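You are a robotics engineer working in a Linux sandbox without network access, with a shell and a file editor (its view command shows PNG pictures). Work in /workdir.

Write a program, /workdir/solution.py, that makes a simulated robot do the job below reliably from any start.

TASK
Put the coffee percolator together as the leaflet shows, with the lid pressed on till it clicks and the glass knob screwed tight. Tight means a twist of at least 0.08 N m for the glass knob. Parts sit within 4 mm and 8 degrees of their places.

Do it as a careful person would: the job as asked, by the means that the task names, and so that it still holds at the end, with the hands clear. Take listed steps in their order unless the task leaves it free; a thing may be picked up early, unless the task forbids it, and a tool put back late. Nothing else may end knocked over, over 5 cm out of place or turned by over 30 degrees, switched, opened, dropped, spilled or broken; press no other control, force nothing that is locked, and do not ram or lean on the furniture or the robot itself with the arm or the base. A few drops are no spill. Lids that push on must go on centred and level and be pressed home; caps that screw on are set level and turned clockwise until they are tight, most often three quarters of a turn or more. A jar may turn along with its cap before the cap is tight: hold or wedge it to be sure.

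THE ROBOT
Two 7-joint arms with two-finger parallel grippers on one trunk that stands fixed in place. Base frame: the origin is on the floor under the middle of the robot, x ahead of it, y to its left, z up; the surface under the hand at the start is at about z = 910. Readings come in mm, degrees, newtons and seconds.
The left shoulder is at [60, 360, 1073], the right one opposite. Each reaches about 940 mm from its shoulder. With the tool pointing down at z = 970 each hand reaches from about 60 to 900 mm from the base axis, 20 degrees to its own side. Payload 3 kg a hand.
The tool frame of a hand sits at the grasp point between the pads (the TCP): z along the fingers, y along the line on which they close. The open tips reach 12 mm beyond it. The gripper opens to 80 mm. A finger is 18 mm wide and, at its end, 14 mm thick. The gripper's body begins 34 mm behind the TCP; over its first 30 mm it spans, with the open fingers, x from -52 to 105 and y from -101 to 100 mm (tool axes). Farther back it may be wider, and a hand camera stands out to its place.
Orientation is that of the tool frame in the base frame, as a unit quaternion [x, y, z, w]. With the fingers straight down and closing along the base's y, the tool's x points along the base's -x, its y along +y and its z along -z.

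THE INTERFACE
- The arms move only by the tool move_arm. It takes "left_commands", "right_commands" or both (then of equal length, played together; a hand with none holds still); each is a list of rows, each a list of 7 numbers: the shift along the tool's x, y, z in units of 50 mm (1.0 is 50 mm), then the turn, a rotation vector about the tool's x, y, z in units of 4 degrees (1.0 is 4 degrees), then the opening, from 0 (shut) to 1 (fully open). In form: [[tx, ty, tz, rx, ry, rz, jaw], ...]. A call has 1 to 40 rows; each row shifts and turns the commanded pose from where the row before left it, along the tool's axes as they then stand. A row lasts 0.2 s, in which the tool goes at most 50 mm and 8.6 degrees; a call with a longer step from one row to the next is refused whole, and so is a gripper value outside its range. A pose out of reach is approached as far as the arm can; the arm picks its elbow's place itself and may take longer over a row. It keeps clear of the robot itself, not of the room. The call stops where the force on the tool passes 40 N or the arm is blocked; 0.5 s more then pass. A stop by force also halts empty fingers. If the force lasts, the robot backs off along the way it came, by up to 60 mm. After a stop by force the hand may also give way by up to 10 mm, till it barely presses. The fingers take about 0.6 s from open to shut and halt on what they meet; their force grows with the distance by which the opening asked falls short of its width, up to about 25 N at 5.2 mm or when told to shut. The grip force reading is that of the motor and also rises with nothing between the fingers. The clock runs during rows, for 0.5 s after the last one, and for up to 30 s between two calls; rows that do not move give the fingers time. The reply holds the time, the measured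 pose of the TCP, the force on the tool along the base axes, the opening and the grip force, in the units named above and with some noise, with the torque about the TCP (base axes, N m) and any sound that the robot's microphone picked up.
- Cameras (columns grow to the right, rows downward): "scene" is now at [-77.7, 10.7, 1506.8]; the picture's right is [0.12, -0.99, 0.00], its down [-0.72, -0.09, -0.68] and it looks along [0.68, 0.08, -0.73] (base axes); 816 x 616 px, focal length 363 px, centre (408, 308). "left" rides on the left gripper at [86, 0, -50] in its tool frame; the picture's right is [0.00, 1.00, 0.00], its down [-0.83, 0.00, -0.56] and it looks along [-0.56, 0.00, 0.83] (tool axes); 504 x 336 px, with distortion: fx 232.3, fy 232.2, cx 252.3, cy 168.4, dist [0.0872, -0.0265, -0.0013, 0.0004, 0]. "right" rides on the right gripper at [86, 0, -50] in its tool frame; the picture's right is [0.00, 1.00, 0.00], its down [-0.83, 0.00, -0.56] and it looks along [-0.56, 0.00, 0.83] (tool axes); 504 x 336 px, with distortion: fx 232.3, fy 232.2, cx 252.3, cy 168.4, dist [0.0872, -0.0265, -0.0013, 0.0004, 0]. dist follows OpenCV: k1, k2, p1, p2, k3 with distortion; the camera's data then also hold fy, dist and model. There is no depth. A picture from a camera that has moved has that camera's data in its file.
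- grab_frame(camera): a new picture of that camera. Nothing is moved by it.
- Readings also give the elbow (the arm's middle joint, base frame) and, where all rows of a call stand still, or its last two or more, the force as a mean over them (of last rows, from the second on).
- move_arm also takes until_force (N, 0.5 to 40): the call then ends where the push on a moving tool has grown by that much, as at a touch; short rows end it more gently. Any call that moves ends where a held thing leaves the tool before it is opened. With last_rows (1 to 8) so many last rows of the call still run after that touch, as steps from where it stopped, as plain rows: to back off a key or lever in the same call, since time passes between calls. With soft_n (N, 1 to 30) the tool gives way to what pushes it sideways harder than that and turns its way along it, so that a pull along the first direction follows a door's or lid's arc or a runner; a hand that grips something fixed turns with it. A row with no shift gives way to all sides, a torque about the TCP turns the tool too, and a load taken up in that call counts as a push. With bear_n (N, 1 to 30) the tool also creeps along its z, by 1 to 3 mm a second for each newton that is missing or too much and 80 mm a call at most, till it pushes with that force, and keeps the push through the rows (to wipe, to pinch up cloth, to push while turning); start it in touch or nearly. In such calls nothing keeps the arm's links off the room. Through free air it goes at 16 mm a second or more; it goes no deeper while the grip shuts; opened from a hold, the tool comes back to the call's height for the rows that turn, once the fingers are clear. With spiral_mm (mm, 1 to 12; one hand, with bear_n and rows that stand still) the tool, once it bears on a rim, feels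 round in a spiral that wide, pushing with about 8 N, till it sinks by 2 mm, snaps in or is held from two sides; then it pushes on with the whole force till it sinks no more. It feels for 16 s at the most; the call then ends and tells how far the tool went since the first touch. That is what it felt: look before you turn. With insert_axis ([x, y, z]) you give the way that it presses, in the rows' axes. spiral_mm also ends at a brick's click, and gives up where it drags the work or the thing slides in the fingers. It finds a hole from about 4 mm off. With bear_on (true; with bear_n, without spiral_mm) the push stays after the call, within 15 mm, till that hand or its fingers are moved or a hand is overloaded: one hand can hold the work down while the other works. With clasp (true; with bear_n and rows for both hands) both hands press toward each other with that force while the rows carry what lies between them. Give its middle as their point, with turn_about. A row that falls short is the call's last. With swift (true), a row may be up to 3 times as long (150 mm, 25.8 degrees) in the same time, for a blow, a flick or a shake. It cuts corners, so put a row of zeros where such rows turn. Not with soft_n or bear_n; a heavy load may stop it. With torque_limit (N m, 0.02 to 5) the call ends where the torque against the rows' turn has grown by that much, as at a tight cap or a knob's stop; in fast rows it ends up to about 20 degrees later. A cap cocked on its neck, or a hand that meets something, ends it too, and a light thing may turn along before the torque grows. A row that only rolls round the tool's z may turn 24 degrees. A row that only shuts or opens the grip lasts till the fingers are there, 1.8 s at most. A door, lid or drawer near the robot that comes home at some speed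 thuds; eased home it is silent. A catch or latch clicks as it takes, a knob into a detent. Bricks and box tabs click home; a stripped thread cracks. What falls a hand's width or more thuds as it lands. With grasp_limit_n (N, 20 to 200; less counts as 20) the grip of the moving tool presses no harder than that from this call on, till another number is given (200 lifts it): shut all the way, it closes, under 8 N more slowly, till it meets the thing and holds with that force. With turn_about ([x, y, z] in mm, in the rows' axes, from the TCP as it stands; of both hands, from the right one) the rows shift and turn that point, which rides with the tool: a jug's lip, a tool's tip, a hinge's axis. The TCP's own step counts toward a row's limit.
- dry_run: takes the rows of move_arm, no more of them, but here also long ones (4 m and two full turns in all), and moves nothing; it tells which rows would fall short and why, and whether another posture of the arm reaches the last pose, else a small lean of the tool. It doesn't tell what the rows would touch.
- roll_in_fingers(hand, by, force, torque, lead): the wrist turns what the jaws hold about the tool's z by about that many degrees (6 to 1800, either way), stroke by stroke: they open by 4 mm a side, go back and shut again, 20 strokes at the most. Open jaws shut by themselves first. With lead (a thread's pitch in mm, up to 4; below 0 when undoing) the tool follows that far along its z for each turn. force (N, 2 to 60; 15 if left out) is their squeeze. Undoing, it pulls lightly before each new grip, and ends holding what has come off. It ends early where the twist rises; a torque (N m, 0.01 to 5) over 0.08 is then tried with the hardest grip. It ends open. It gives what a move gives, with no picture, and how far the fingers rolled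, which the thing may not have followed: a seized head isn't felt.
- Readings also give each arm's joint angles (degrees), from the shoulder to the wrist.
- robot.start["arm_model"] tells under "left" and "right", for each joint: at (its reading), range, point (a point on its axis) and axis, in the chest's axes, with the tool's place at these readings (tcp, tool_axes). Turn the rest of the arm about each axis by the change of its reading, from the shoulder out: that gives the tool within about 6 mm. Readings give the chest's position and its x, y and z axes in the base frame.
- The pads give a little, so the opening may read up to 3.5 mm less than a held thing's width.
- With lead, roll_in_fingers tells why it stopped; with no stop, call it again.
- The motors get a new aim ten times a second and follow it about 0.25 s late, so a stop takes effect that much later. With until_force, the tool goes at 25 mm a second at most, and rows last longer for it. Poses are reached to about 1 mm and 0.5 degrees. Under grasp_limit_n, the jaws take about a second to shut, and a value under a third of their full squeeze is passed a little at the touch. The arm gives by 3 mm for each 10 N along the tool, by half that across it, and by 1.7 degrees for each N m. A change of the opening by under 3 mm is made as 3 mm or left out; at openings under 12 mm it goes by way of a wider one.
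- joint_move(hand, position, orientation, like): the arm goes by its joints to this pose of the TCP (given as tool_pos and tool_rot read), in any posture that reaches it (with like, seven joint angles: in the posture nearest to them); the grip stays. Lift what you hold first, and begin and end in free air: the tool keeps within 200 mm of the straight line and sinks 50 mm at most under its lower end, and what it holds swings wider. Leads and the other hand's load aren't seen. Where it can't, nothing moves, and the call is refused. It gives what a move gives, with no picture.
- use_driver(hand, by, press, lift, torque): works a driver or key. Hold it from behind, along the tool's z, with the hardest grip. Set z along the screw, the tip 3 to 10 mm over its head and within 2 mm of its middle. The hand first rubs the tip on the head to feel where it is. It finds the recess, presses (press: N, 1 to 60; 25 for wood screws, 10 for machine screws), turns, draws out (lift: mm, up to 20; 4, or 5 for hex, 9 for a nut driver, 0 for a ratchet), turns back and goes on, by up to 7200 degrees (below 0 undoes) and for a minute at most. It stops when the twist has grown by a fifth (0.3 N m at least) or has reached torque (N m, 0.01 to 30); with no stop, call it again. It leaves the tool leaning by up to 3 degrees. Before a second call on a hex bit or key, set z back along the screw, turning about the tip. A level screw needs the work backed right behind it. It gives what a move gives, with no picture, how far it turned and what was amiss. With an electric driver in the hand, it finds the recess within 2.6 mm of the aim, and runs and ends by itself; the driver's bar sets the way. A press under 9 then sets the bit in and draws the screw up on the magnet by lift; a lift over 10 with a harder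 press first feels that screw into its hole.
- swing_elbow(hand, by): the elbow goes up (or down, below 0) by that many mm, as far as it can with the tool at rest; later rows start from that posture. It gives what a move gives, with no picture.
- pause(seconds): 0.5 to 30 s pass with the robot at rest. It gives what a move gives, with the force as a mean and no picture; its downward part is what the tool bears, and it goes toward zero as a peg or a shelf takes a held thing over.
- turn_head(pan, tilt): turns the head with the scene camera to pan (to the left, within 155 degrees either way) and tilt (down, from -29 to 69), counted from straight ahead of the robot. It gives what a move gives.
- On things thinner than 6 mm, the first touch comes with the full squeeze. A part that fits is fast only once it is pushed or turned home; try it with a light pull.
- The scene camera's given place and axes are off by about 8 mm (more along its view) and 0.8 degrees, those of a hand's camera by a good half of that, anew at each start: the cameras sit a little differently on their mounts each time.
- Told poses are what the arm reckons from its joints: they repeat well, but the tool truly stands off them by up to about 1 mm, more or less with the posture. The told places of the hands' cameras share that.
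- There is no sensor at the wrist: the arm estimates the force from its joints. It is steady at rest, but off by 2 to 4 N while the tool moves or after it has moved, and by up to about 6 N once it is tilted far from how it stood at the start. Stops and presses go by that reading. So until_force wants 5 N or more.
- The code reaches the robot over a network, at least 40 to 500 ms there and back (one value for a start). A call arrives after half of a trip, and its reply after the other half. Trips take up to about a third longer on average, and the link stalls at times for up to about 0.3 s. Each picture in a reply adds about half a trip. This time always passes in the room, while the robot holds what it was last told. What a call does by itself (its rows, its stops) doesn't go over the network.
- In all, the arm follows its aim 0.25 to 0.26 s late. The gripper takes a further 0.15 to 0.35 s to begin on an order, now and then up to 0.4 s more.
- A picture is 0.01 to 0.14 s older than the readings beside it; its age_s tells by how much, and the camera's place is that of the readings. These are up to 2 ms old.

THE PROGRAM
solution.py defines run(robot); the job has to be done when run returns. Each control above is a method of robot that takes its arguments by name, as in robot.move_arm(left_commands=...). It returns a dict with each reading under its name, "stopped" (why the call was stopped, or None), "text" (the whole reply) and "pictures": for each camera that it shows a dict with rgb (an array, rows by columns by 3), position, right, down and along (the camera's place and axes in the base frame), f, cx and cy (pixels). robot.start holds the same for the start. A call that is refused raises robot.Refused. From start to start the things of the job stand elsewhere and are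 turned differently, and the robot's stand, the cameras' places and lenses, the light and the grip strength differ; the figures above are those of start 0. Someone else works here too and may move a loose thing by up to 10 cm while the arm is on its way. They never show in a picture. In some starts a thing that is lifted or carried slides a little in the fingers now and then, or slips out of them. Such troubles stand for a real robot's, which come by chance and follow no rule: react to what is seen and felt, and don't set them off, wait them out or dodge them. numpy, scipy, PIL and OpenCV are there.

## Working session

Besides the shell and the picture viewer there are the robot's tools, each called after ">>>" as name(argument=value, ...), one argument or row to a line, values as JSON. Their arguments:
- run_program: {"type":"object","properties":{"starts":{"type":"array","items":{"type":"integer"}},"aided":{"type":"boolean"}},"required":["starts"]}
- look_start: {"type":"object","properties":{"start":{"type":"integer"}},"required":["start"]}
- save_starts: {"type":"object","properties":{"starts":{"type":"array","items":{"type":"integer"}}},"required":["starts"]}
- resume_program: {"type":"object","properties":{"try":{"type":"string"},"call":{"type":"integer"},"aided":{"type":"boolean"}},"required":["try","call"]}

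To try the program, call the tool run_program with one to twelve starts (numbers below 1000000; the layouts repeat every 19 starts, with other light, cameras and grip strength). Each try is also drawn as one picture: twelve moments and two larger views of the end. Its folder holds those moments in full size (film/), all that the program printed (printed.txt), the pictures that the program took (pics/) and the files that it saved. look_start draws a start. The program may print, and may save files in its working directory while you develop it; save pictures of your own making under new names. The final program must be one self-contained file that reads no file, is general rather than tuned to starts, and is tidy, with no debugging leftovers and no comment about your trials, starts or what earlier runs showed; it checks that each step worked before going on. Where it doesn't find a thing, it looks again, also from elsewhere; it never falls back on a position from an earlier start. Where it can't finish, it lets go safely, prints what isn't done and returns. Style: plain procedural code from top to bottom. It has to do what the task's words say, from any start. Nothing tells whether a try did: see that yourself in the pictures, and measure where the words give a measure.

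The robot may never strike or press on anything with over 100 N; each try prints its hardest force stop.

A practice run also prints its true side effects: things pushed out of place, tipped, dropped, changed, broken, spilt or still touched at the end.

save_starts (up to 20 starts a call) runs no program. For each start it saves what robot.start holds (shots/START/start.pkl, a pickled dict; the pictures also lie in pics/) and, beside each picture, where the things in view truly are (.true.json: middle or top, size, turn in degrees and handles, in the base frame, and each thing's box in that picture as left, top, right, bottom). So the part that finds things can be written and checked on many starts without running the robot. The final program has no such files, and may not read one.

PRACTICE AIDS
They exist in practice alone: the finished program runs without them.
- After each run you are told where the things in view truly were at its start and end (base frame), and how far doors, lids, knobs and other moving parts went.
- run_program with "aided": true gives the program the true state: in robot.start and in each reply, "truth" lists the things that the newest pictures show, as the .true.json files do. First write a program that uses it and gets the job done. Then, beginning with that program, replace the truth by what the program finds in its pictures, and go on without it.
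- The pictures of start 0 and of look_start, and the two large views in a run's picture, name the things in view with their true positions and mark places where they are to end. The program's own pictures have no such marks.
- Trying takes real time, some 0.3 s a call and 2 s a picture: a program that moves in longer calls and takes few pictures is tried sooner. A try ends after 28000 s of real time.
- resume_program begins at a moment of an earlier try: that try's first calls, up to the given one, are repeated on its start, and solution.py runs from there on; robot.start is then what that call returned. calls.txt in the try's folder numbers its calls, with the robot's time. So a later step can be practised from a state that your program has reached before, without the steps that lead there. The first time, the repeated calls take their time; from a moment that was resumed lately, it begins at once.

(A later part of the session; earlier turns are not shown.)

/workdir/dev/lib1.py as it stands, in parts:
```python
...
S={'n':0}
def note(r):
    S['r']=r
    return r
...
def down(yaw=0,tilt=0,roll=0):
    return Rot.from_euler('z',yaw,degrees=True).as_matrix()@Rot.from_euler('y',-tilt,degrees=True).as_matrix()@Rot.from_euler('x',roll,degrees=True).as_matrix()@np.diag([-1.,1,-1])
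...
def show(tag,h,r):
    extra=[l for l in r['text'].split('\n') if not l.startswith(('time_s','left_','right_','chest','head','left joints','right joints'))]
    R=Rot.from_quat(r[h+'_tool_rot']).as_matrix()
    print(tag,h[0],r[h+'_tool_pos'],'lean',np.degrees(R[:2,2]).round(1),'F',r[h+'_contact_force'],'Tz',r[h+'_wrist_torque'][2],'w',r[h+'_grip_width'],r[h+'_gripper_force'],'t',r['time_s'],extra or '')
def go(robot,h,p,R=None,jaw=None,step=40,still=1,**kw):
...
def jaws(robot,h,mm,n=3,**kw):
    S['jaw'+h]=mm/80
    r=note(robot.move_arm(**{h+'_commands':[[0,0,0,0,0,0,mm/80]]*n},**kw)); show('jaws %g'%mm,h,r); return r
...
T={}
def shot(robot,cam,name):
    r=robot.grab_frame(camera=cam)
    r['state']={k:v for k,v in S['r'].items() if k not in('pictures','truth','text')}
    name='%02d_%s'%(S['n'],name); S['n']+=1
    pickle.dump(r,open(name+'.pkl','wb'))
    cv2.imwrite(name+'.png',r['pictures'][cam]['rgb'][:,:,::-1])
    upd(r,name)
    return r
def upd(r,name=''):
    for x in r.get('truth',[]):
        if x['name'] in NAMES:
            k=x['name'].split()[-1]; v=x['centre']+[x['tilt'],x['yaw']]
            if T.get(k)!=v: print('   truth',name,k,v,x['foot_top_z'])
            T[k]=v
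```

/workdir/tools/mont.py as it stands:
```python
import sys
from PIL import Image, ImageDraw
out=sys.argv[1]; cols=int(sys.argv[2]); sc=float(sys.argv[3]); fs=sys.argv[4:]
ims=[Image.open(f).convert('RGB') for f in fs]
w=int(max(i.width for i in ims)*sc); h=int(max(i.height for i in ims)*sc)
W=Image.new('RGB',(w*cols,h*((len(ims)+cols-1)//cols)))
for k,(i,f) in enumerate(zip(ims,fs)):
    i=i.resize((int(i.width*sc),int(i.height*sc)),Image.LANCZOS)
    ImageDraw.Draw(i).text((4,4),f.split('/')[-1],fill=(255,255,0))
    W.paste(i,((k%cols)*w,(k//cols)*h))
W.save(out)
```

View /workdir/view/a.png

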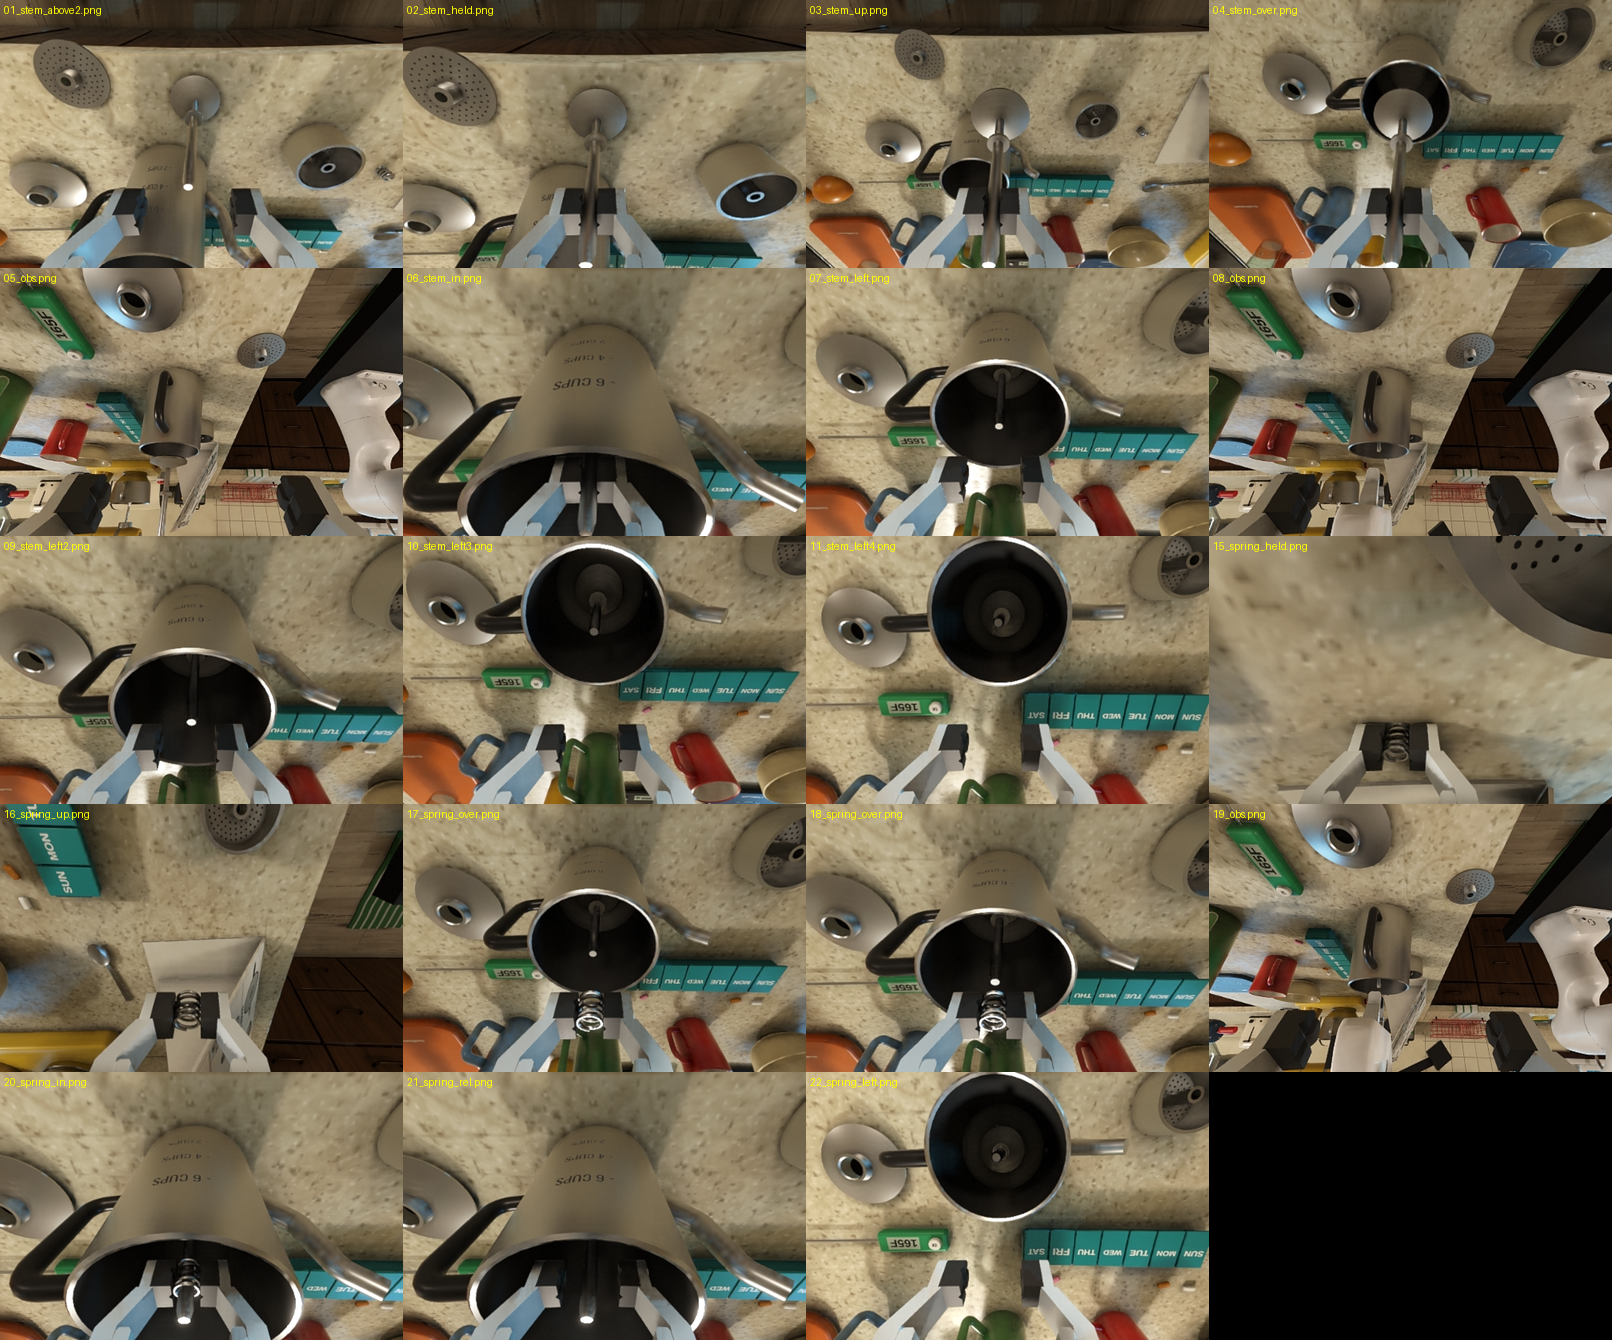

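```bash
cd /workdir; cat > dev/e4.py <<'E'
def settle(robot,h,p,R,n=2):
    for i in range(n): go(robot,h,p,R)
def run(robot):
    note(robot.start); upd(robot.start)
    D=down(); h='left'; S['jawleft']=30/80
    go(robot,h,[608,112,1150],D); go(robot,h,[540,290,1150],D); shot(robot,h,'basket_above')
    x,y=T['basket'][:2]
    go(robot,h,[x,y,1030],D,jaw=26/80); shot(robot,h,'basket_above')
    x,y=T['basket'][:2]
    go(robot,h,[x,y,980],D); shot(robot,h,'basket_above')
    go(robot,h,[x,y,951],D,step=10,until_force=8); settle(robot,h,[x,y,951],D,1)
    jaws(robot,h,0); shot(robot,h,'basket_held')
    go(robot,h,[x,y,1120],D,step=25); shot(robot,h,'basket_up')
    go(robot,h,[660,112,1120],D,step=25); shot(robot,h,'basket_beyond')
    x,y=T['stem'][:2]
    go(robot,h,[x,y,1100],D,step=25); settle(robot,h,[x,y,1095],D); shot(robot,h,'basket_over'); shot(robot,'right','obs')
    go(robot,h,[x,y,1018],D,step=2,until_force=6); shot(robot,h,'basket_in')
    jaws(robot,h,26)
    go(robot,h,[x,y,1090],D,step=25); shot(robot,h,'basket_left')
    go(robot,h,[x+40,y,1100],D,step=25); shot(robot,h,'basket_left')
    go(robot,h,[x,y,1200],D); go(robot,h,[560,330,1200],down(-90,25))
    h='right'
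    go(robot,h,[480,-50,1150],D,jaw=0.5); shot(robot,h,'plate_above')
    x,y=T['plate'][:2]
    go(robot,h,[x,y,1100],D); go(robot,h,[x,y,960],D); shot(robot,h,'plate_above')
    x,y=T['plate'][:2]
    go(robot,h,[x,y,927],D,step=10); settle(robot,h,[x,y,927],D,1)
    jaws(robot,h,0); shot(robot,h,'plate_held')
    go(robot,h,[x,y,1090],D,step=25); shot(robot,h,'plate_up')
    x,y=T['stem'][:2]
    go(robot,h,[x+30,y,1090],D,step=25); shot(robot,h,'plate_beyond')
    go(robot,h,[x,y,1075],D,step=25); settle(robot,h,[x,y,1070],D); shot(robot,h,'plate_over'); shot(robot,'left','obs')
    go(robot,h,[x,y,1030],D,step=2,until_force=6); shot(robot,h,'plate_in')
    jaws(robot,h,30)
    go(robot,h,[x,y,1090],D,step=25); shot(robot,h,'plate_left')
    x,y=T['lid'][:2]
    go(robot,h,[x,y,1090],D,jaw=0.7); shot(robot,h,'lid_above')
    x,y=T['lid'][:2]
    go(robot,h,[x,y,980],D); shot(robot,h,'lid_above')
    go(robot,h,[x,y,941],D,step=10); settle(robot,h,[x,y,941],D,1)
    jaws(robot,h,0); shot(robot,h,'lid_held')
    go(robot,h,[x,y,1100],D,step=25); shot(robot,h,'lid_up')
    x,y=T['pot'][:2]
    go(robot,h,[x,y,1100],D,step=25); settle(robot,h,[x,y,1085],D); shot(robot,h,'lid_over'); shot(robot,'left','obs')
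    go(robot,h,[x,y,1060],D,step=1,until_force=6); shot(robot,h,'lid_on'); shot(robot,'left','obs')
    for f in (8,14,20,26,30):
        r=note(robot.move_arm(right_commands=[[0,0,0,0,0,0,0]]*6,bear_n=f)); show('bear %d'%f,h,r)
        if 'click' in r['text']: break
    shot(robot,h,'lid_on'); shot(robot,'left','obs')
    jaws(robot,h,60)
    go(robot,h,[x,y,1130],D,step=25); shot(robot,h,'lid_left')
    x,y=T['knob'][:2]
    go(robot,h,[x,y,1130],D,jaw=0.7); shot(robot,h,'knob_above')
    x,y=T['knob'][:2]
    go(robot,h,[x,y,980],D); shot(robot,h,'knob_above')
    go(robot,h,[x,y,931],D,step=10); settle(robot,h,[x,y,931],D,1)
    jaws(robot,h,0); shot(robot,h,'knob_held')
    go(robot,h,[x,y,1110],D,step=25); shot(robot,h,'knob_up')
    x,y=T['lid'][:2]
    go(robot,h,[x,y,1110],D,step=25); settle(robot,h,[x,y,1100],D); shot(robot,h,'knob_over'); shot(robot,'left','obs')
    go(robot,h,[x,y,1075],D,step=1,until_force=6); shot(robot,h,'knob_on'); shot(robot,'left','obs')
E
cat dev/lib1.py dev/e4.py > solution.py
```

```text
(no output)
```

>>> resume_program(
  try="004_start0",
  call=51,
  aided=true,
)

```text
start 0: the program ran to its end; ended at 179 s after 98 calls; force stops 0; side effects: perc knob is still touched; picture: runs/005_start0/film.png
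truly, at the start (base frame, mm): percolator pot middle [608.0, 112.0, 977.0], turned -87.0 degrees; pump stem middle [489.0, 153.0, 976.0], turned -97.0 degrees; basket spring middle [600.0, 417.0, 918.0], turned 87.0 degrees; coffee basket middle [558.0, 308.0, 933.0], turned 37.0 degrees; spreader plate middle [465.0, 24.0, 918.0], turned 37.0 degrees; percolator lid middle [631.0, -68.0, 925.0], turned -105.0 degrees; glass knob middle [526.0, -175.0, 925.0], turned -79.0 degrees; monday lid of the morning pill organizer middle [745.0, 342.0, 936.0], turned to -0.0 degrees (shut 0.0, open 110.0); sunday lid of the morning pill organizer middle [745.0, 378.0, 936.0], turned to -0.0 degrees (shut 0.0, open 110.0); tuesday lid of the morning pill organizer middle [745.0, 306.0, 936.0], turned to -0.0 degrees (shut 0.0, open 110.0); wednesday lid of the morning pill organizer middle [745.0, 270.0, 936.0], turned to -0.0 degrees (shut 0.0, open 110.0); thursday lid of the morning pill organizer middle [745.0, 234.0, 936.0], turned to -0.0 degrees (shut 0.0, open 110.0); morning pill organizer middle [750.0, 270.0, 922.0], turned -90.0 degrees; friday lid of the morning pill organizer middle [745.0, 198.0, 936.0], turned to -0.0 degrees (shut 0.0, open 110.0); saturday lid of the morning pill organizer middle [745.0, 162.0, 936.0], turned to -0.0 degrees (shut 0.0, open 110.0); percolator leaflet middle [580.0, 684.0, 1043.0], turned -87.0 degrees
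truly, at the end (base frame, mm): percolator pot middle [606.0, 114.0, 977.0], turned -90.0 degrees; percolator lid middle [606.0, 116.0, 1055.0], turned -106.0 degrees; glass knob middle [606.0, 116.0, 1082.0], turned -78.0 degrees; saturday lid of the morning pill organizer middle [745.0, 162.0, 936.0], turned to -0.0 degrees (shut 0.0, open 110.0); friday lid of the morning pill organizer middle [745.0, 198.0, 936.0], turned to -0.0 degrees (shut 0.0, open 110.0); thermometer button middle [740.0, 14.0, 933.0], slid to -0.0 (shut 0.0, open 4.0); thursday lid of the morning pill organizer middle [745.0, 234.0, 936.0], turned to -0.0 degrees (shut 0.0, open 110.0); probe thermometer middle [740.0, -75.0, 920.0], turned -90.0 degrees; wednesday lid of the morning pill organizer middle [745.0, 270.0, 936.0], turned to -0.0 degrees (shut 0.0, open 110.0); morning pill organizer middle [750.0, 270.0, 922.0], turned -90.0 degrees; tuesday lid of the morning pill organizer middle [745.0, 306.0, 936.0], turned to -0.0 degrees (shut 0.0, open 110.0); pink tablet middle [820.0, 200.0, 913.0], turned -50.0 degrees; monday lid of the morning pill organizer middle [745.0, 342.0, 936.0], turned to -0.0 degrees (shut 0.0, open 110.0); sunday lid of the morning pill organizer middle [745.0, 378.0, 936.0], turned to -0.0 degrees (shut 0.0, open 110.0); milk pitcher middle [916.0, 98.0, 980.0], turned -140.0 degrees; cream pitcher middle [906.0, -72.0, 960.0], turned -140.0 degrees
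truly, parts that move: monday lid of the morning pill organizer turns from 0 (shut) to 110 (open) degrees: -0 at the start, -0 to -0 on the way, -0 at the end; sunday lid of the morning pill organizer turns from 0 (shut) to 110 (open) degrees: -0 at the start, -0 to -0 on the way, -0 at the end; tuesday lid of the morning pill organizer turns from 0 (shut) to 110 (open) degrees: -0 at the start, -0 to -0 on the way, -0 at the end; wednesday lid of the morning pill organizer turns from 0 (shut) to 110 (open) degrees: -0 at the start, -0 to -0 on the way, -0 at the end; thursday lid of the morning pill organizer turns from 0 (shut) to 110 (open) degrees: -0 at the start, -0 to -0 on the way, -0 at the end; friday lid of the morning pill organizer turns from 0 (shut) to 110 (open) degrees: -0 at the start, -0 to -0 on the way, -0 at the end; saturday lid of the morning pill organizer turns from 0 (shut) to 110 (open) degrees: -0 at the start, -0 to -0 on the way, -0 at the end; thermometer button slides from 0 (shut) to 4 (open) mm: -0 at the start, -0 to -0 on the way, -0 at the end
d_on pot [607.0, 114.0, 978.0, 0, -90.0] [910.0, 1045.0]
   truth 28_lid_on lid [606.0, 115.0, 1058.0, 3, -105.0] [1040.0, 1076.0]
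jaws 60 r [607.1, 115.4, 1073.9] lean [ 0.6 -1.3] F [0.6, 1.4, -0.3] Tz 0.16 w 60.5 0.0 t 155.8 
go [ 607.  114. 1130.] r [607.1, 110.8, 1111.0] lean [-0.5  1.3] F [0.6, 0.9, 1.3] Tz 0.02 w 60.5 0.0 t 157.2 
   truth 30_lid_left pot [607.0, 114.0, 977.0, 0, -90.0] [910.0, 1045.0]
   truth 30_lid_left spring [608.0, 115.0, 972.0, 0, 6.0] [964.0, 980.0]
   truth 30_lid_left basket [608.0, 115.0, 1002.0, 0, 35.0] [980.0, 1025.0]
   truth 30_lid_left lid [607.0, 116.0, 1055.0, 0, -106.0] [1039.0, 1070.0]
go [ 526. -175. 1130.] r [526.6, -175.3, 1130.1] lean [-0.1  0.2] F [1.0, 1.1, 0.8] Tz -0.01 w 56.5 0.1 t 159.8 
go [ 526. -175.  980.] r [525.8, -175.4, 979.4] lean [-0.1 -0.3] F [0.5, 1.3, 0.1] Tz -0.02 w 56.5 0.1 t 161.6 
go [ 526. -175.  931.] r [526.7, -175.4, 931.1] lean [-0.2 -0.2] F [0.6, 2.8, 0.9] Tz 0.2 w 56.5 0.0 t 163.6 
go [ 526. -175.  931.] r [526.4, -174.3, 931.1] lean [0.1 0.3] F [1.4, 2.1, 1.4] Tz 0.11 w 56.5 0.1 t 164.6 
jaws 0 r [526.3, -174.3, 931.0] lean [0.1 0.3] F [1.2, 1.8, 1.4] Tz 0.12 w 32.8 25.2 t 166.2 
   truth 33_knob_held knob [526.0, -174.0, 926.0, 0, -79.0] [910.0, 941.0]
go [ 526. -175. 1110.] r [525.1, -175.6, 1110.7] lean [ 0.3 -0.1] F [0.7, 1.5, 0.9] Tz 0.07 w 32.8 25.2 t 168.8 
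   truth 34_knob_up knob [524.0, -175.0, 1105.0, 0, -78.0] [1090.0, 1121.0]
go [ 607.  116. 1110.] r [608.3, 116.4, 1110.2] lean [-0.2  0.3] F [-0.2, 0.9, 1.3] Tz 0.06 w 32.8 24.8 t 172.4 
go [ 607.  116. 1100.] r [606.9, 115.1, 1100.0] lean [-0.1 -0.2] F [1.9, 0.9, 0.7] Tz 0.16 w 32.8 25.1 t 173.4 
go [ 607.  116. 1100.] r [606.5, 116.0, 1099.9] lean [-0.1 -0.2] F [1.3, 0.8, 0.7] Tz 0.1 w 32.8 25.2 t 174.4 
   truth 35_knob_over knob [606.0, 116.0, 1095.0, 1, -78.0] [1079.0, 1110.0]
go [ 607.  116. 1075.] r [606.4, 116.2, 1087.5] lean [0.1 0.2] F [0.4, 1.4, 2.2] Tz 0.07 w 32.8 24.6 t 178.7 ["stopped in row 17 (right hand): the force on the tool changed by as much as was asked; the commanded pose now lies on the row's line, as far along as the tool got"]
   truth 37_knob_on pot [606.0, 114.0, 977.0, 0, -90.0] [910.0, 1045.0]
   truth 37_knob_on basket [607.0, 115.0, 1002.0, 0, 35.0] [980.0, 1025.0]
   truth 37_knob_on plate [607.0, 115.0, 1033.0, 0, 34.0] [1025.0, 1041.0]
   truth 37_knob_on lid [606.0, 116.0, 1055.0, 0, -106.0] [1039.0, 1071.0]
   truth 37_knob_on knob [606.0, 116.0, 1082.0, 0, -78.0] [1067.0, 1098.0]
```

```bash
cd /workdir/runs/005_start0; cut -c1-260 printed.txt | sed -n '8,95p' | sed 's/the commanded pose.*//'; python3 ../../tools/mont.py ../../view/a.png 4 0.8 0[1356789]*.png 1[0-1]*.png 1[3-9]*.png 2[01345689]*.png 3[0235]*.png
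```

```text
go [ 608  112 1150] l [608.3, 112.1, 1150.7] lean [-0.2  0.2] F [-1.8, 0.0, -0.8] Tz 0.16 w 30.0 0.0 t 60.2 
go [ 540  290 1150] l [539.3, 289.4, 1149.8] lean [0. 0.] F [-1.6, 1.3, -1.3] Tz 0.09 w 30.0 0.1 t 62.0 
go [ 558.  308. 1030.] l [558.8, 308.5, 1030.3] lean [-0.1  0. ] F [-1.1, 1.5, -0.8] Tz 0.1 w 26.0 0.1 t 63.8 
go [558. 308. 980.] l [558.0, 307.6, 980.0] lean [0. 0.] F [-1.8, -1.4, 0.2] Tz 0.24 w 26.0 0.0 t 65.2 
go [558. 308. 951.] l [558.1, 308.1, 950.6] lean [-0.1  0. ] F [-1.5, 0.5, 0.4] Tz 0.21 w 26.0 0.1 t 67.3 
go [558. 308. 951.] l [558.0, 308.0, 950.8] lean [0.3 0.1] F [-0.7, 0.2, -0.7] Tz 0.07 w 26.0 0.1 t 68.3 
jaws 0 l [558.0, 308.1, 950.6] lean [0.3 0.1] F [-0.7, 0.2, -0.7] Tz 0.07 w 14.3 24.3 t 70.2 
go [ 558.  308. 1120.] l [557.9, 308.1, 1120.5] lean [ 0.2 -0. ] F [-1.3, 0.5, -1.0] Tz 0.06 w 14.3 24.7 t 72.5 
   truth 04_basket_up basket [558.0, 309.0, 1102.0, 0, 37.0] [1080.0, 1125.0]
go [ 660  112 1120] l [660.4, 111.8, 1119.4] lean [-0.2 -0.1] F [-0.1, 1.0, -0.7] Tz 0.18 w 14.3 25.4 t 75.3 
   truth 05_basket_beyond basket [660.0, 112.0, 1101.0, 1, 37.0] [1078.0, 1124.0]
go [ 609.  113. 1100.] l [609.6, 113.0, 1100.8] lean [-0.2 -0.2] F [0.0, 2.7, 0.1] Tz 0.05 w 14.3 25.1 t 76.9 
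go [ 609.  113. 1095.] l [609.2, 113.5, 1095.0] lean [ 0.3 -0.1] F [-0.5, 1.0, 0.0] Tz 0.11 w 14.3 25.3 t 77.9 
go [ 609.  113. 1095.] l [608.2, 112.5, 1094.6] lean [-0.2  0.3] F [-0.5, 1.2, -0.5] Tz 0.14 w 14.3 24.4 t 78.9 
   truth 06_basket_over basket [608.0, 113.0, 1076.0, 1, 37.0] [1053.0, 1100.0]
go [ 609.  113. 1018.] l [609.1, 112.7, 1020.8] lean [ 0.2 -0.1] F [-1.2, 1.2, 0.2] Tz 0.18 w 14.3 25.3 t 88.0 ["stopped in row 40 (left hand): the force on the tool changed by as much as was asked; 
   truth 08_basket_in basket [609.0, 113.0, 1002.0, 0, 37.0] [980.0, 1025.0]
jaws 26 l [609.1, 112.7, 1020.8] lean [ 0.2 -0.1] F [-1.3, 1.2, -0.4] Tz 0.18 w 26.2 0.0 t 89.6 
go [ 609.  113. 1090.] l [608.6, 112.8, 1089.4] lean [ 0.2 -0.1] F [-1.9, 1.3, 0.2] Tz 0.15 w 26.2 0.0 t 91.0 
go [ 649.  113. 1100.] l [649.7, 113.3, 1100.2] lean [-0.2  0.3] F [-2.8, 1.6, -0.3] Tz 0.04 w 26.2 0.1 t 92.4 
go [ 609.  113. 1200.] l [608.7, 113.2, 1200.1] lean [0.1 0.1] F [-1.3, 1.3, -1.6] Tz 0.0 w 26.2 0.1 t 93.9 
go [ 560  330 1200] l [558.9, 329.5, 1198.9] lean [  0.  -24.6] F [-1.3, 1.2, -1.1] Tz 0.15 w 26.2 0.1 t 97.4 
go [ 480  -50 1150] r [479.6, -50.4, 1150.4] lean [0.3 0. ] F [1.2, 0.8, 0.5] Tz 0.07 w 39.9 0.1 t 100.8 
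go [ 465.   24. 1100.] r [464.2, 24.5, 1099.2] lean [-0.2  0. ] F [0.3, 1.3, 0.4] Tz 0.05 w 39.9 0.1 t 102.4 
go [465.  24. 960.] r [465.4, 23.8, 960.0] lean [-0.2 -0. ] F [-0.3, 1.3, -0.1] Tz 0.14 w 39.9 0.1 t 104.0 
go [465.  24. 927.] r [465.3, 24.1, 926.8] lean [0.2 0. ] F [1.4, 1.9, 0.9] Tz 0.21 w 39.9 0.1 t 105.8 
go [465.  24. 927.] r [465.3, 24.1, 926.9] lean [0.2 0. ] F [1.3, 1.8, 0.9] Tz 0.22 w 39.9 0.1 t 106.8 
jaws 0 r [464.2, 23.9, 926.9] lean [0.2 0. ] F [1.3, 1.5, 0.9] Tz 0.12 w 17.0 24.8 t 108.4 
go [ 465.   24. 1090.] r [465.9, 24.3, 1091.0] lean [-0.2  0. ] F [0.7, 0.9, -0.1] Tz 0.05 w 17.0 24.8 t 110.8 
   truth 14_plate_up plate [467.0, 24.0, 1082.0, 0, 37.0] [1073.0, 1090.0]
go [ 639.  113. 1090.] r [639.3, 112.7, 1088.7] lean [ 0.  -0.2] F [0.4, 0.9, 0.6] Tz 0.09 w 17.0 25.3 t 113.6 
   truth 15_plate_beyond plate [640.0, 113.0, 1080.0, 0, 37.0] [1072.0, 1089.0]
go [ 609.  113. 1075.] r [608.6, 113.5, 1076.0] lean [ 0.  -0.1] F [0.7, 0.6, 0.0] Tz 0.03 w 17.0 25.3 t 115.0 
go [ 609.  113. 1070.] r [609.5, 112.8, 1069.6] lean [-0.1  0.3] F [0.6, 0.5, 0.5] Tz 0.03 w 17.0 25.3 t 116.0 
go [ 609.  113. 1070.] r [608.6, 112.9, 1069.7] lean [ 0.  -0.1] F [1.4, 0.9, 0.0] Tz 0.06 w 17.0 25.6 t 117.0 
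   truth 16_plate_over plate [609.0, 113.0, 1061.0, 0, 37.0] [1053.0, 1069.0]
go [ 609.  113. 1030.] r [608.5, 113.3, 1041.7] lean [ 0.  -0.1] F [1.1, 1.2, 1.3] Tz 0.07 w 17.0 25.1 t 121.5 ["stopped in row 18 (right hand): the force on the tool changed by as much as was asked; 
   truth 18_plate_in spring [610.0, 113.0, 972.0, 0, 8.0] [964.0, 980.0]
   truth 18_plate_in plate [610.0, 113.0, 1033.0, 0, 36.0] [1025.0, 1041.0]
jaws 30 r [608.5, 113.3, 1041.7] lean [ 0.  -0.1] F [1.1, 1.3, 0.8] Tz 0.07 w 30.0 0.1 t 123.3 
go [ 609.  113. 1090.] r [608.7, 112.3, 1089.8] lean [0.  0.3] F [1.2, 1.5, 0.3] Tz 0.03 w 30.0 0.1 t 124.5 
   truth 19_plate_left spring [610.0, 114.0, 972.0, 0, 8.0] [964.0, 980.0]
   truth 19_plate_left plate [609.0, 113.0, 1033.0, 0, 36.0] [1025.0, 1041.0]
go [ 631.  -68. 1090.] r [631.6, -67.8, 1089.9] lean [0.1 0. ] F [1.1, 0.9, 0.4] Tz -0.02 w 56.1 0.0 t 126.5 
go [631. -68. 980.] r [630.6, -68.7, 979.8] lean [0.1 0. ] F [0.9, 1.2, 0.1] Tz 0.08 w 56.1 0.0 t 128.1 
   truth 21_lid_above pot [607.0, 114.0, 977.0, 0, -89.0] [910.0, 1045.0]
   truth 21_lid_above stem [608.0, 115.0, 980.0, 0, -100.0] [914.0, 1046.0]
   truth 21_lid_above spring [609.0, 116.0, 972.0, 0, 6.0] [964.0, 980.0]
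   truth 21_lid_above basket [608.0, 115.0, 1002.0, 0, 35.0] [980.0, 1025.0]
   truth 21_lid_above plate [608.0, 115.0, 1033.0, 0, 34.0] [1025.0, 1041.0]
go [631. -68. 941.] r [631.2, -68.1, 941.7] lean [0.1 0. ] F [1.0, 0.9, -0.1] Tz 0.15 w 56.1 0.1 t 129.8 
go [631. -68. 941.] r [631.3, -67.0, 940.8] lean [-0.3 -0.1] F [1.2, 0.7, 0.0] Tz 0.11 w 56.1 0.1 t 130.9 
jaws 0 r [631.4, -67.1, 941.2] lean [-0.3  0. ] F [-0.1, 1.0, 0.5] Tz 0.05 w 32.3 24.1 t 132.7 
   truth 22_lid_held pot [607.0, 114.0, 977.0, 0, -90.0] [910.0, 1045.0]
   truth 22_lid_held stem [607.0, 115.0, 980.0, 0, -101.0] [914.0, 1046.0]
   truth 22_lid_held spring [608.0, 115.0, 972.0, 0, 5.0] [964.0, 980.0]
   truth 22_lid_held basket [608.0, 115.0, 1002.0, 0, 34.0] [980.0, 1025.0]
   truth 22_lid_held lid [631.0, -67.0, 926.0, 0, -105.0] [910.0, 941.0]
go [ 631.  -68. 1100.] r [630.1, -68.2, 1100.2] lean [0.2 0. ] F [0.2, 1.5, 0.4] Tz 0.19 w 32.3 25.0 t 135.2 
   truth 23_lid_up lid [630.0, -68.0, 1085.0, 1, -105.0] [1068.0, 1101.0]
go [ 607.  114. 1100.] r [607.5, 114.3, 1099.9] lean [-0.3 -0.1] F [0.1, 1.3, 0.6] Tz 0.01 w 32.3 24.8 t 137.7 
go [ 607.  114. 1085.] r [607.2, 114.3, 1085.1] lean [ 0.2 -0. ] F [-0.6, 2.2, -0.7] Tz 0.06 w 32.3 25.2 t 138.8 
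go [ 607.  114. 1085.] r [607.1, 114.4, 1085.0] lean [ 0.2 -0. ] F [-0.7, 2.3, -0.6] Tz 0.07 w 32.3 25.0 t 139.9 
   truth 24_lid_over lid [607.0, 115.0, 1069.0, 1, -105.0] [1053.0, 1085.0]
go [ 607.  114. 1060.] r [606.7, 113.9, 1076.0] lean [-0.3 -0.1] F [0.5, 2.3, 1.2] Tz 0.16 w 32.3 25.2 t 143.5 ["stopped in row 13 (right hand): the force on the tool changed by as much as was asked; 
   truth 26_lid_on lid [606.0, 114.0, 1060.0, 0, -105.0] [1045.0, 1076.0]
bear 8 r [606.7, 114.0, 1075.6] lean [-0.2 -0.3] F [0.5, 2.5, 6.8] Tz 0.14 w 32.3 25.2 t 145.6 
bear 14 r [606.6, 114.1, 1075.3] lean [-0.  -0.6] F [0.9, 2.8, 12.5] Tz 0.1 w 32.3 25.2 t 147.5 
bear 20 r [606.7, 114.4, 1074.8] lean [ 0.2 -0.9] F [0.6, 3.0, 18.9] Tz 0.09 w 32.5 24.8 t 149.3 
bear 26 r [606.9, 114.5, 1074.4] lean [ 0.5 -1.1] F [0.9, 4.4, 26.1] Tz 0.1 w 32.5 24.8 t 151.1 
bear 30 r [607.0, 114.9, 1074.0] lean [ 0.6 -1.3] F [1.2, 5.0, 30.3] Tz 0.19 w 32.5 25.6 t 152.9 
   truth 28_lid_on pot [607.0, 114.0, 978.0, 0, -90.0] [910.0, 1045.0]
   truth 28_lid_on lid [606.0, 115.0, 1058.0, 3, -105.0] [1040.0, 1076.0]
jaws 60 r [607.1, 115.4, 1073.9] lean [ 0.6 -1.3] F [0.6, 1.4, -0.3] Tz 0.16 w 60.5 0.0 t 155.8 
go [ 607.  114. 1130.] r [607.1, 110.8, 1111.0] lean [-0.5  1.3] F [0.6, 0.9, 1.3] Tz 0.02 w 60.5 0.0 t 157.2 
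   truth 30_lid_left pot [607.0, 114.0, 977.0, 0, -90.0] [910.0, 1045.0]
   truth 30_lid_left spring [608.0, 115.0, 972.0, 0, 6.0] [964.0, 980.0]
   truth 30_lid_left basket [608.0, 115.0, 1002.0, 0, 35.0] [980.0, 1025.0]
   truth 30_lid_left lid [607.0, 116.0, 1055.0, 0, -106.0] [1039.0, 1070.0]
go [ 526. -175. 1130.] r [526.6, -175.3, 1130.1] lean [-0.1  0.2] F [1.0, 1.1, 0.8] Tz -0.01 w 56.5 0.1 t 159.8 
go [ 526. -175.  980.] r [525.8, -175.4, 979.4] lean [-0.1 -0.3] F [0.5, 1.3, 0.1] Tz -0.02 w 56.5 0.1 t 161.6 
go [ 526. -175.  931.] r [526.7, -175.4, 931.1] lean [-0.2 -0.2] F [0.6, 2.8, 0.9] Tz 0.2 w 56.5 0.0 t 163.6 
go [ 526. -175.  931.] r [526.4, -174.3, 931.1] lean [0.1 0.3] F [1.4, 2.1, 1.4] Tz 0.11 w 56.5 0.1 t 164.6 
jaws 0 r [526.3, -174.3, 931.0] lean [0.1 0.3] F [1.2, 1.8, 1.4] Tz 0.12 w 32.8 25.2 t 166.2 
   truth 33_knob_held knob [526.0, -174.0, 926.0, 0, -79.0] [910.0, 941.0]
go [ 526. -175. 1110.] r [525.1, -175.6, 1110.7] lean [ 0.3 -0.1] F [0.7, 1.5, 0.9] Tz 0.07 w 32.8 25.2 t 168.8 
   truth 34_knob_up knob [524.0, -175.0, 1105.0, 0, -78.0] [1090.0, 1121.0]
go [ 607.  116. 1110.] r [608.3, 116.4, 1110.2] lean [-0.2  0.3] F [-0.2, 0.9, 1.3] Tz 0.06 w 32.8 24.8 t 172.4 
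```

View /workdir/view/a.png

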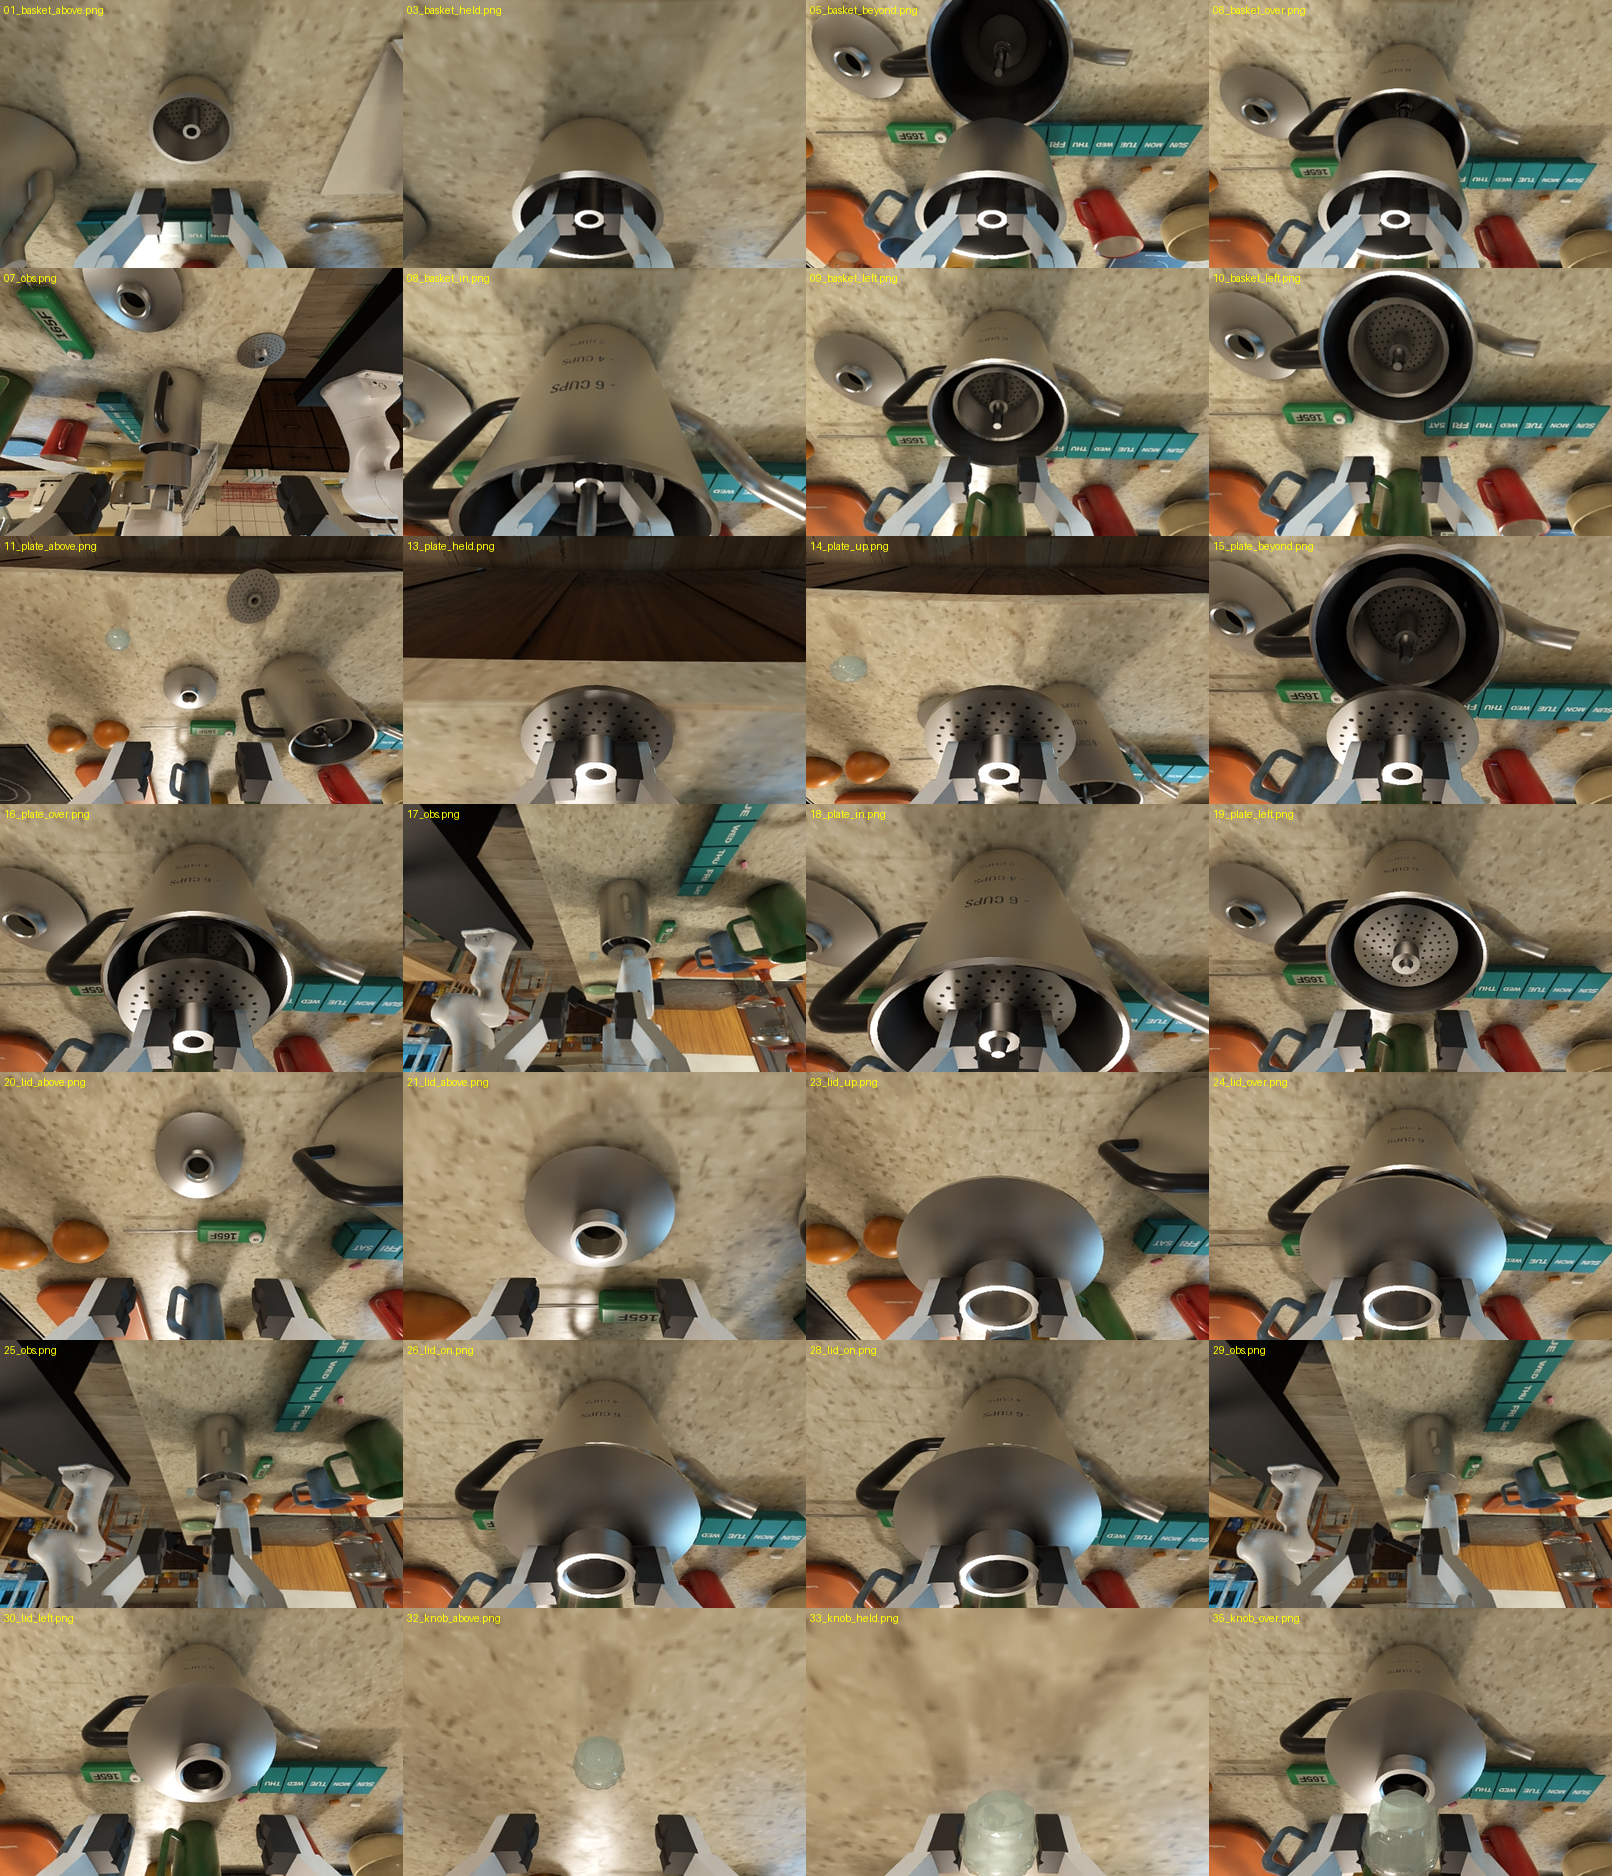

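```bash
cd /workdir; sed -n '118,150p' runs/005_start0/calls.txt | tr '\n' ';'; cat > dev/e5.py <<'E'
def settle(robot,h,p,R,n=2):
    for i in range(n): go(robot,h,p,R)
def run(robot):
    note(robot.start); upd(robot.start); print(robot.start['text'])
    D=down(); h='right'; S['jawleft']=26/80; S['jawright']=60/80
    go(robot,'left',[500,400,1230],down(-60,20))
    shot(robot,h,'lid')
    x,y=T['lid'][:2]
    go(robot,h,[x,y,1100],D,jaw=16/80); settle(robot,h,[x,y,1090],D,1)
    go(robot,h,[x,y,1070],D,step=1,until_force=6)
    for f in (6,10,14,18,22,26,30):
        r=note(robot.move_arm(right_commands=[[0,0,0,0,0,0,.2]]*6,bear_n=f)); show('bear %d'%f,h,r)
        shot(robot,h,'press')
        if 'click' in r['text']: print(r['text']); break
    go(robot,h,[x,y,1130],D,step=25); shot(robot,h,'lid_left')
    x,y=T['knob'][:2]
    go(robot,h,[x,y,1130],D,jaw=0.7); shot(robot,h,'knob_above')
    x,y=T['knob'][:2]
    go(robot,h,[x,y,980],D); 
    go(robot,h,[x,y,931],D,step=10); settle(robot,h,[x,y,931],D,1)
    jaws(robot,h,0); shot(robot,h,'knob_held')
    go(robot,h,[x,y,1110],D,step=25)
    x,y=T['lid'][:2]
    go(robot,h,[x,y,1110],D,step=25); settle(robot,h,[x,y,1100],D,1); shot(robot,h,'knob_over')
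    go(robot,h,[x,y,1075],D,step=1,until_force=6); shot(robot,h,'knob_on')
    for i in range(4):
        r=note(robot.roll_in_fingers(hand=h,by=360,torque=0.15,lead=2)); show('roll',h,r); shot(robot,h,'rolled')
    print(r['text'])
E
cat dev/lib1.py dev/e5.py > solution.py
```

```text
118 140.2 s grab_frame;119 143.5 s move_arm;120 143.6 s grab_frame;121 143.8 s grab_frame;122 145.6 s move_arm;123 147.5 s move_arm;124 149.3 s move_arm;125 151.1 s move_arm;126 152.9 s move_arm;127 153.0 s grab_frame;128 153.2 s grab_frame;129 155.8 s move_arm;130 157.2 s move_arm;131 157.4 s grab_frame;132 159.8 s move_arm;133 160.0 s grab_frame;134 161.6 s move_arm;135 161.7 s grab_frame;136 163.6 s move_arm;137 164.6 s move_arm;138 166.2 s move_arm;139 166.3 s grab_frame;140 168.8 s move_arm;141 168.9 s grab_frame;142 172.4 s move_arm;143 173.4 s move_arm;144 174.4 s move_arm;145 174.5 s grab_frame;146 174.7 s grab_frame;147 178.7 s move_arm;148 178.8 s grab_frame;149 178.9 s grab_frame;
```

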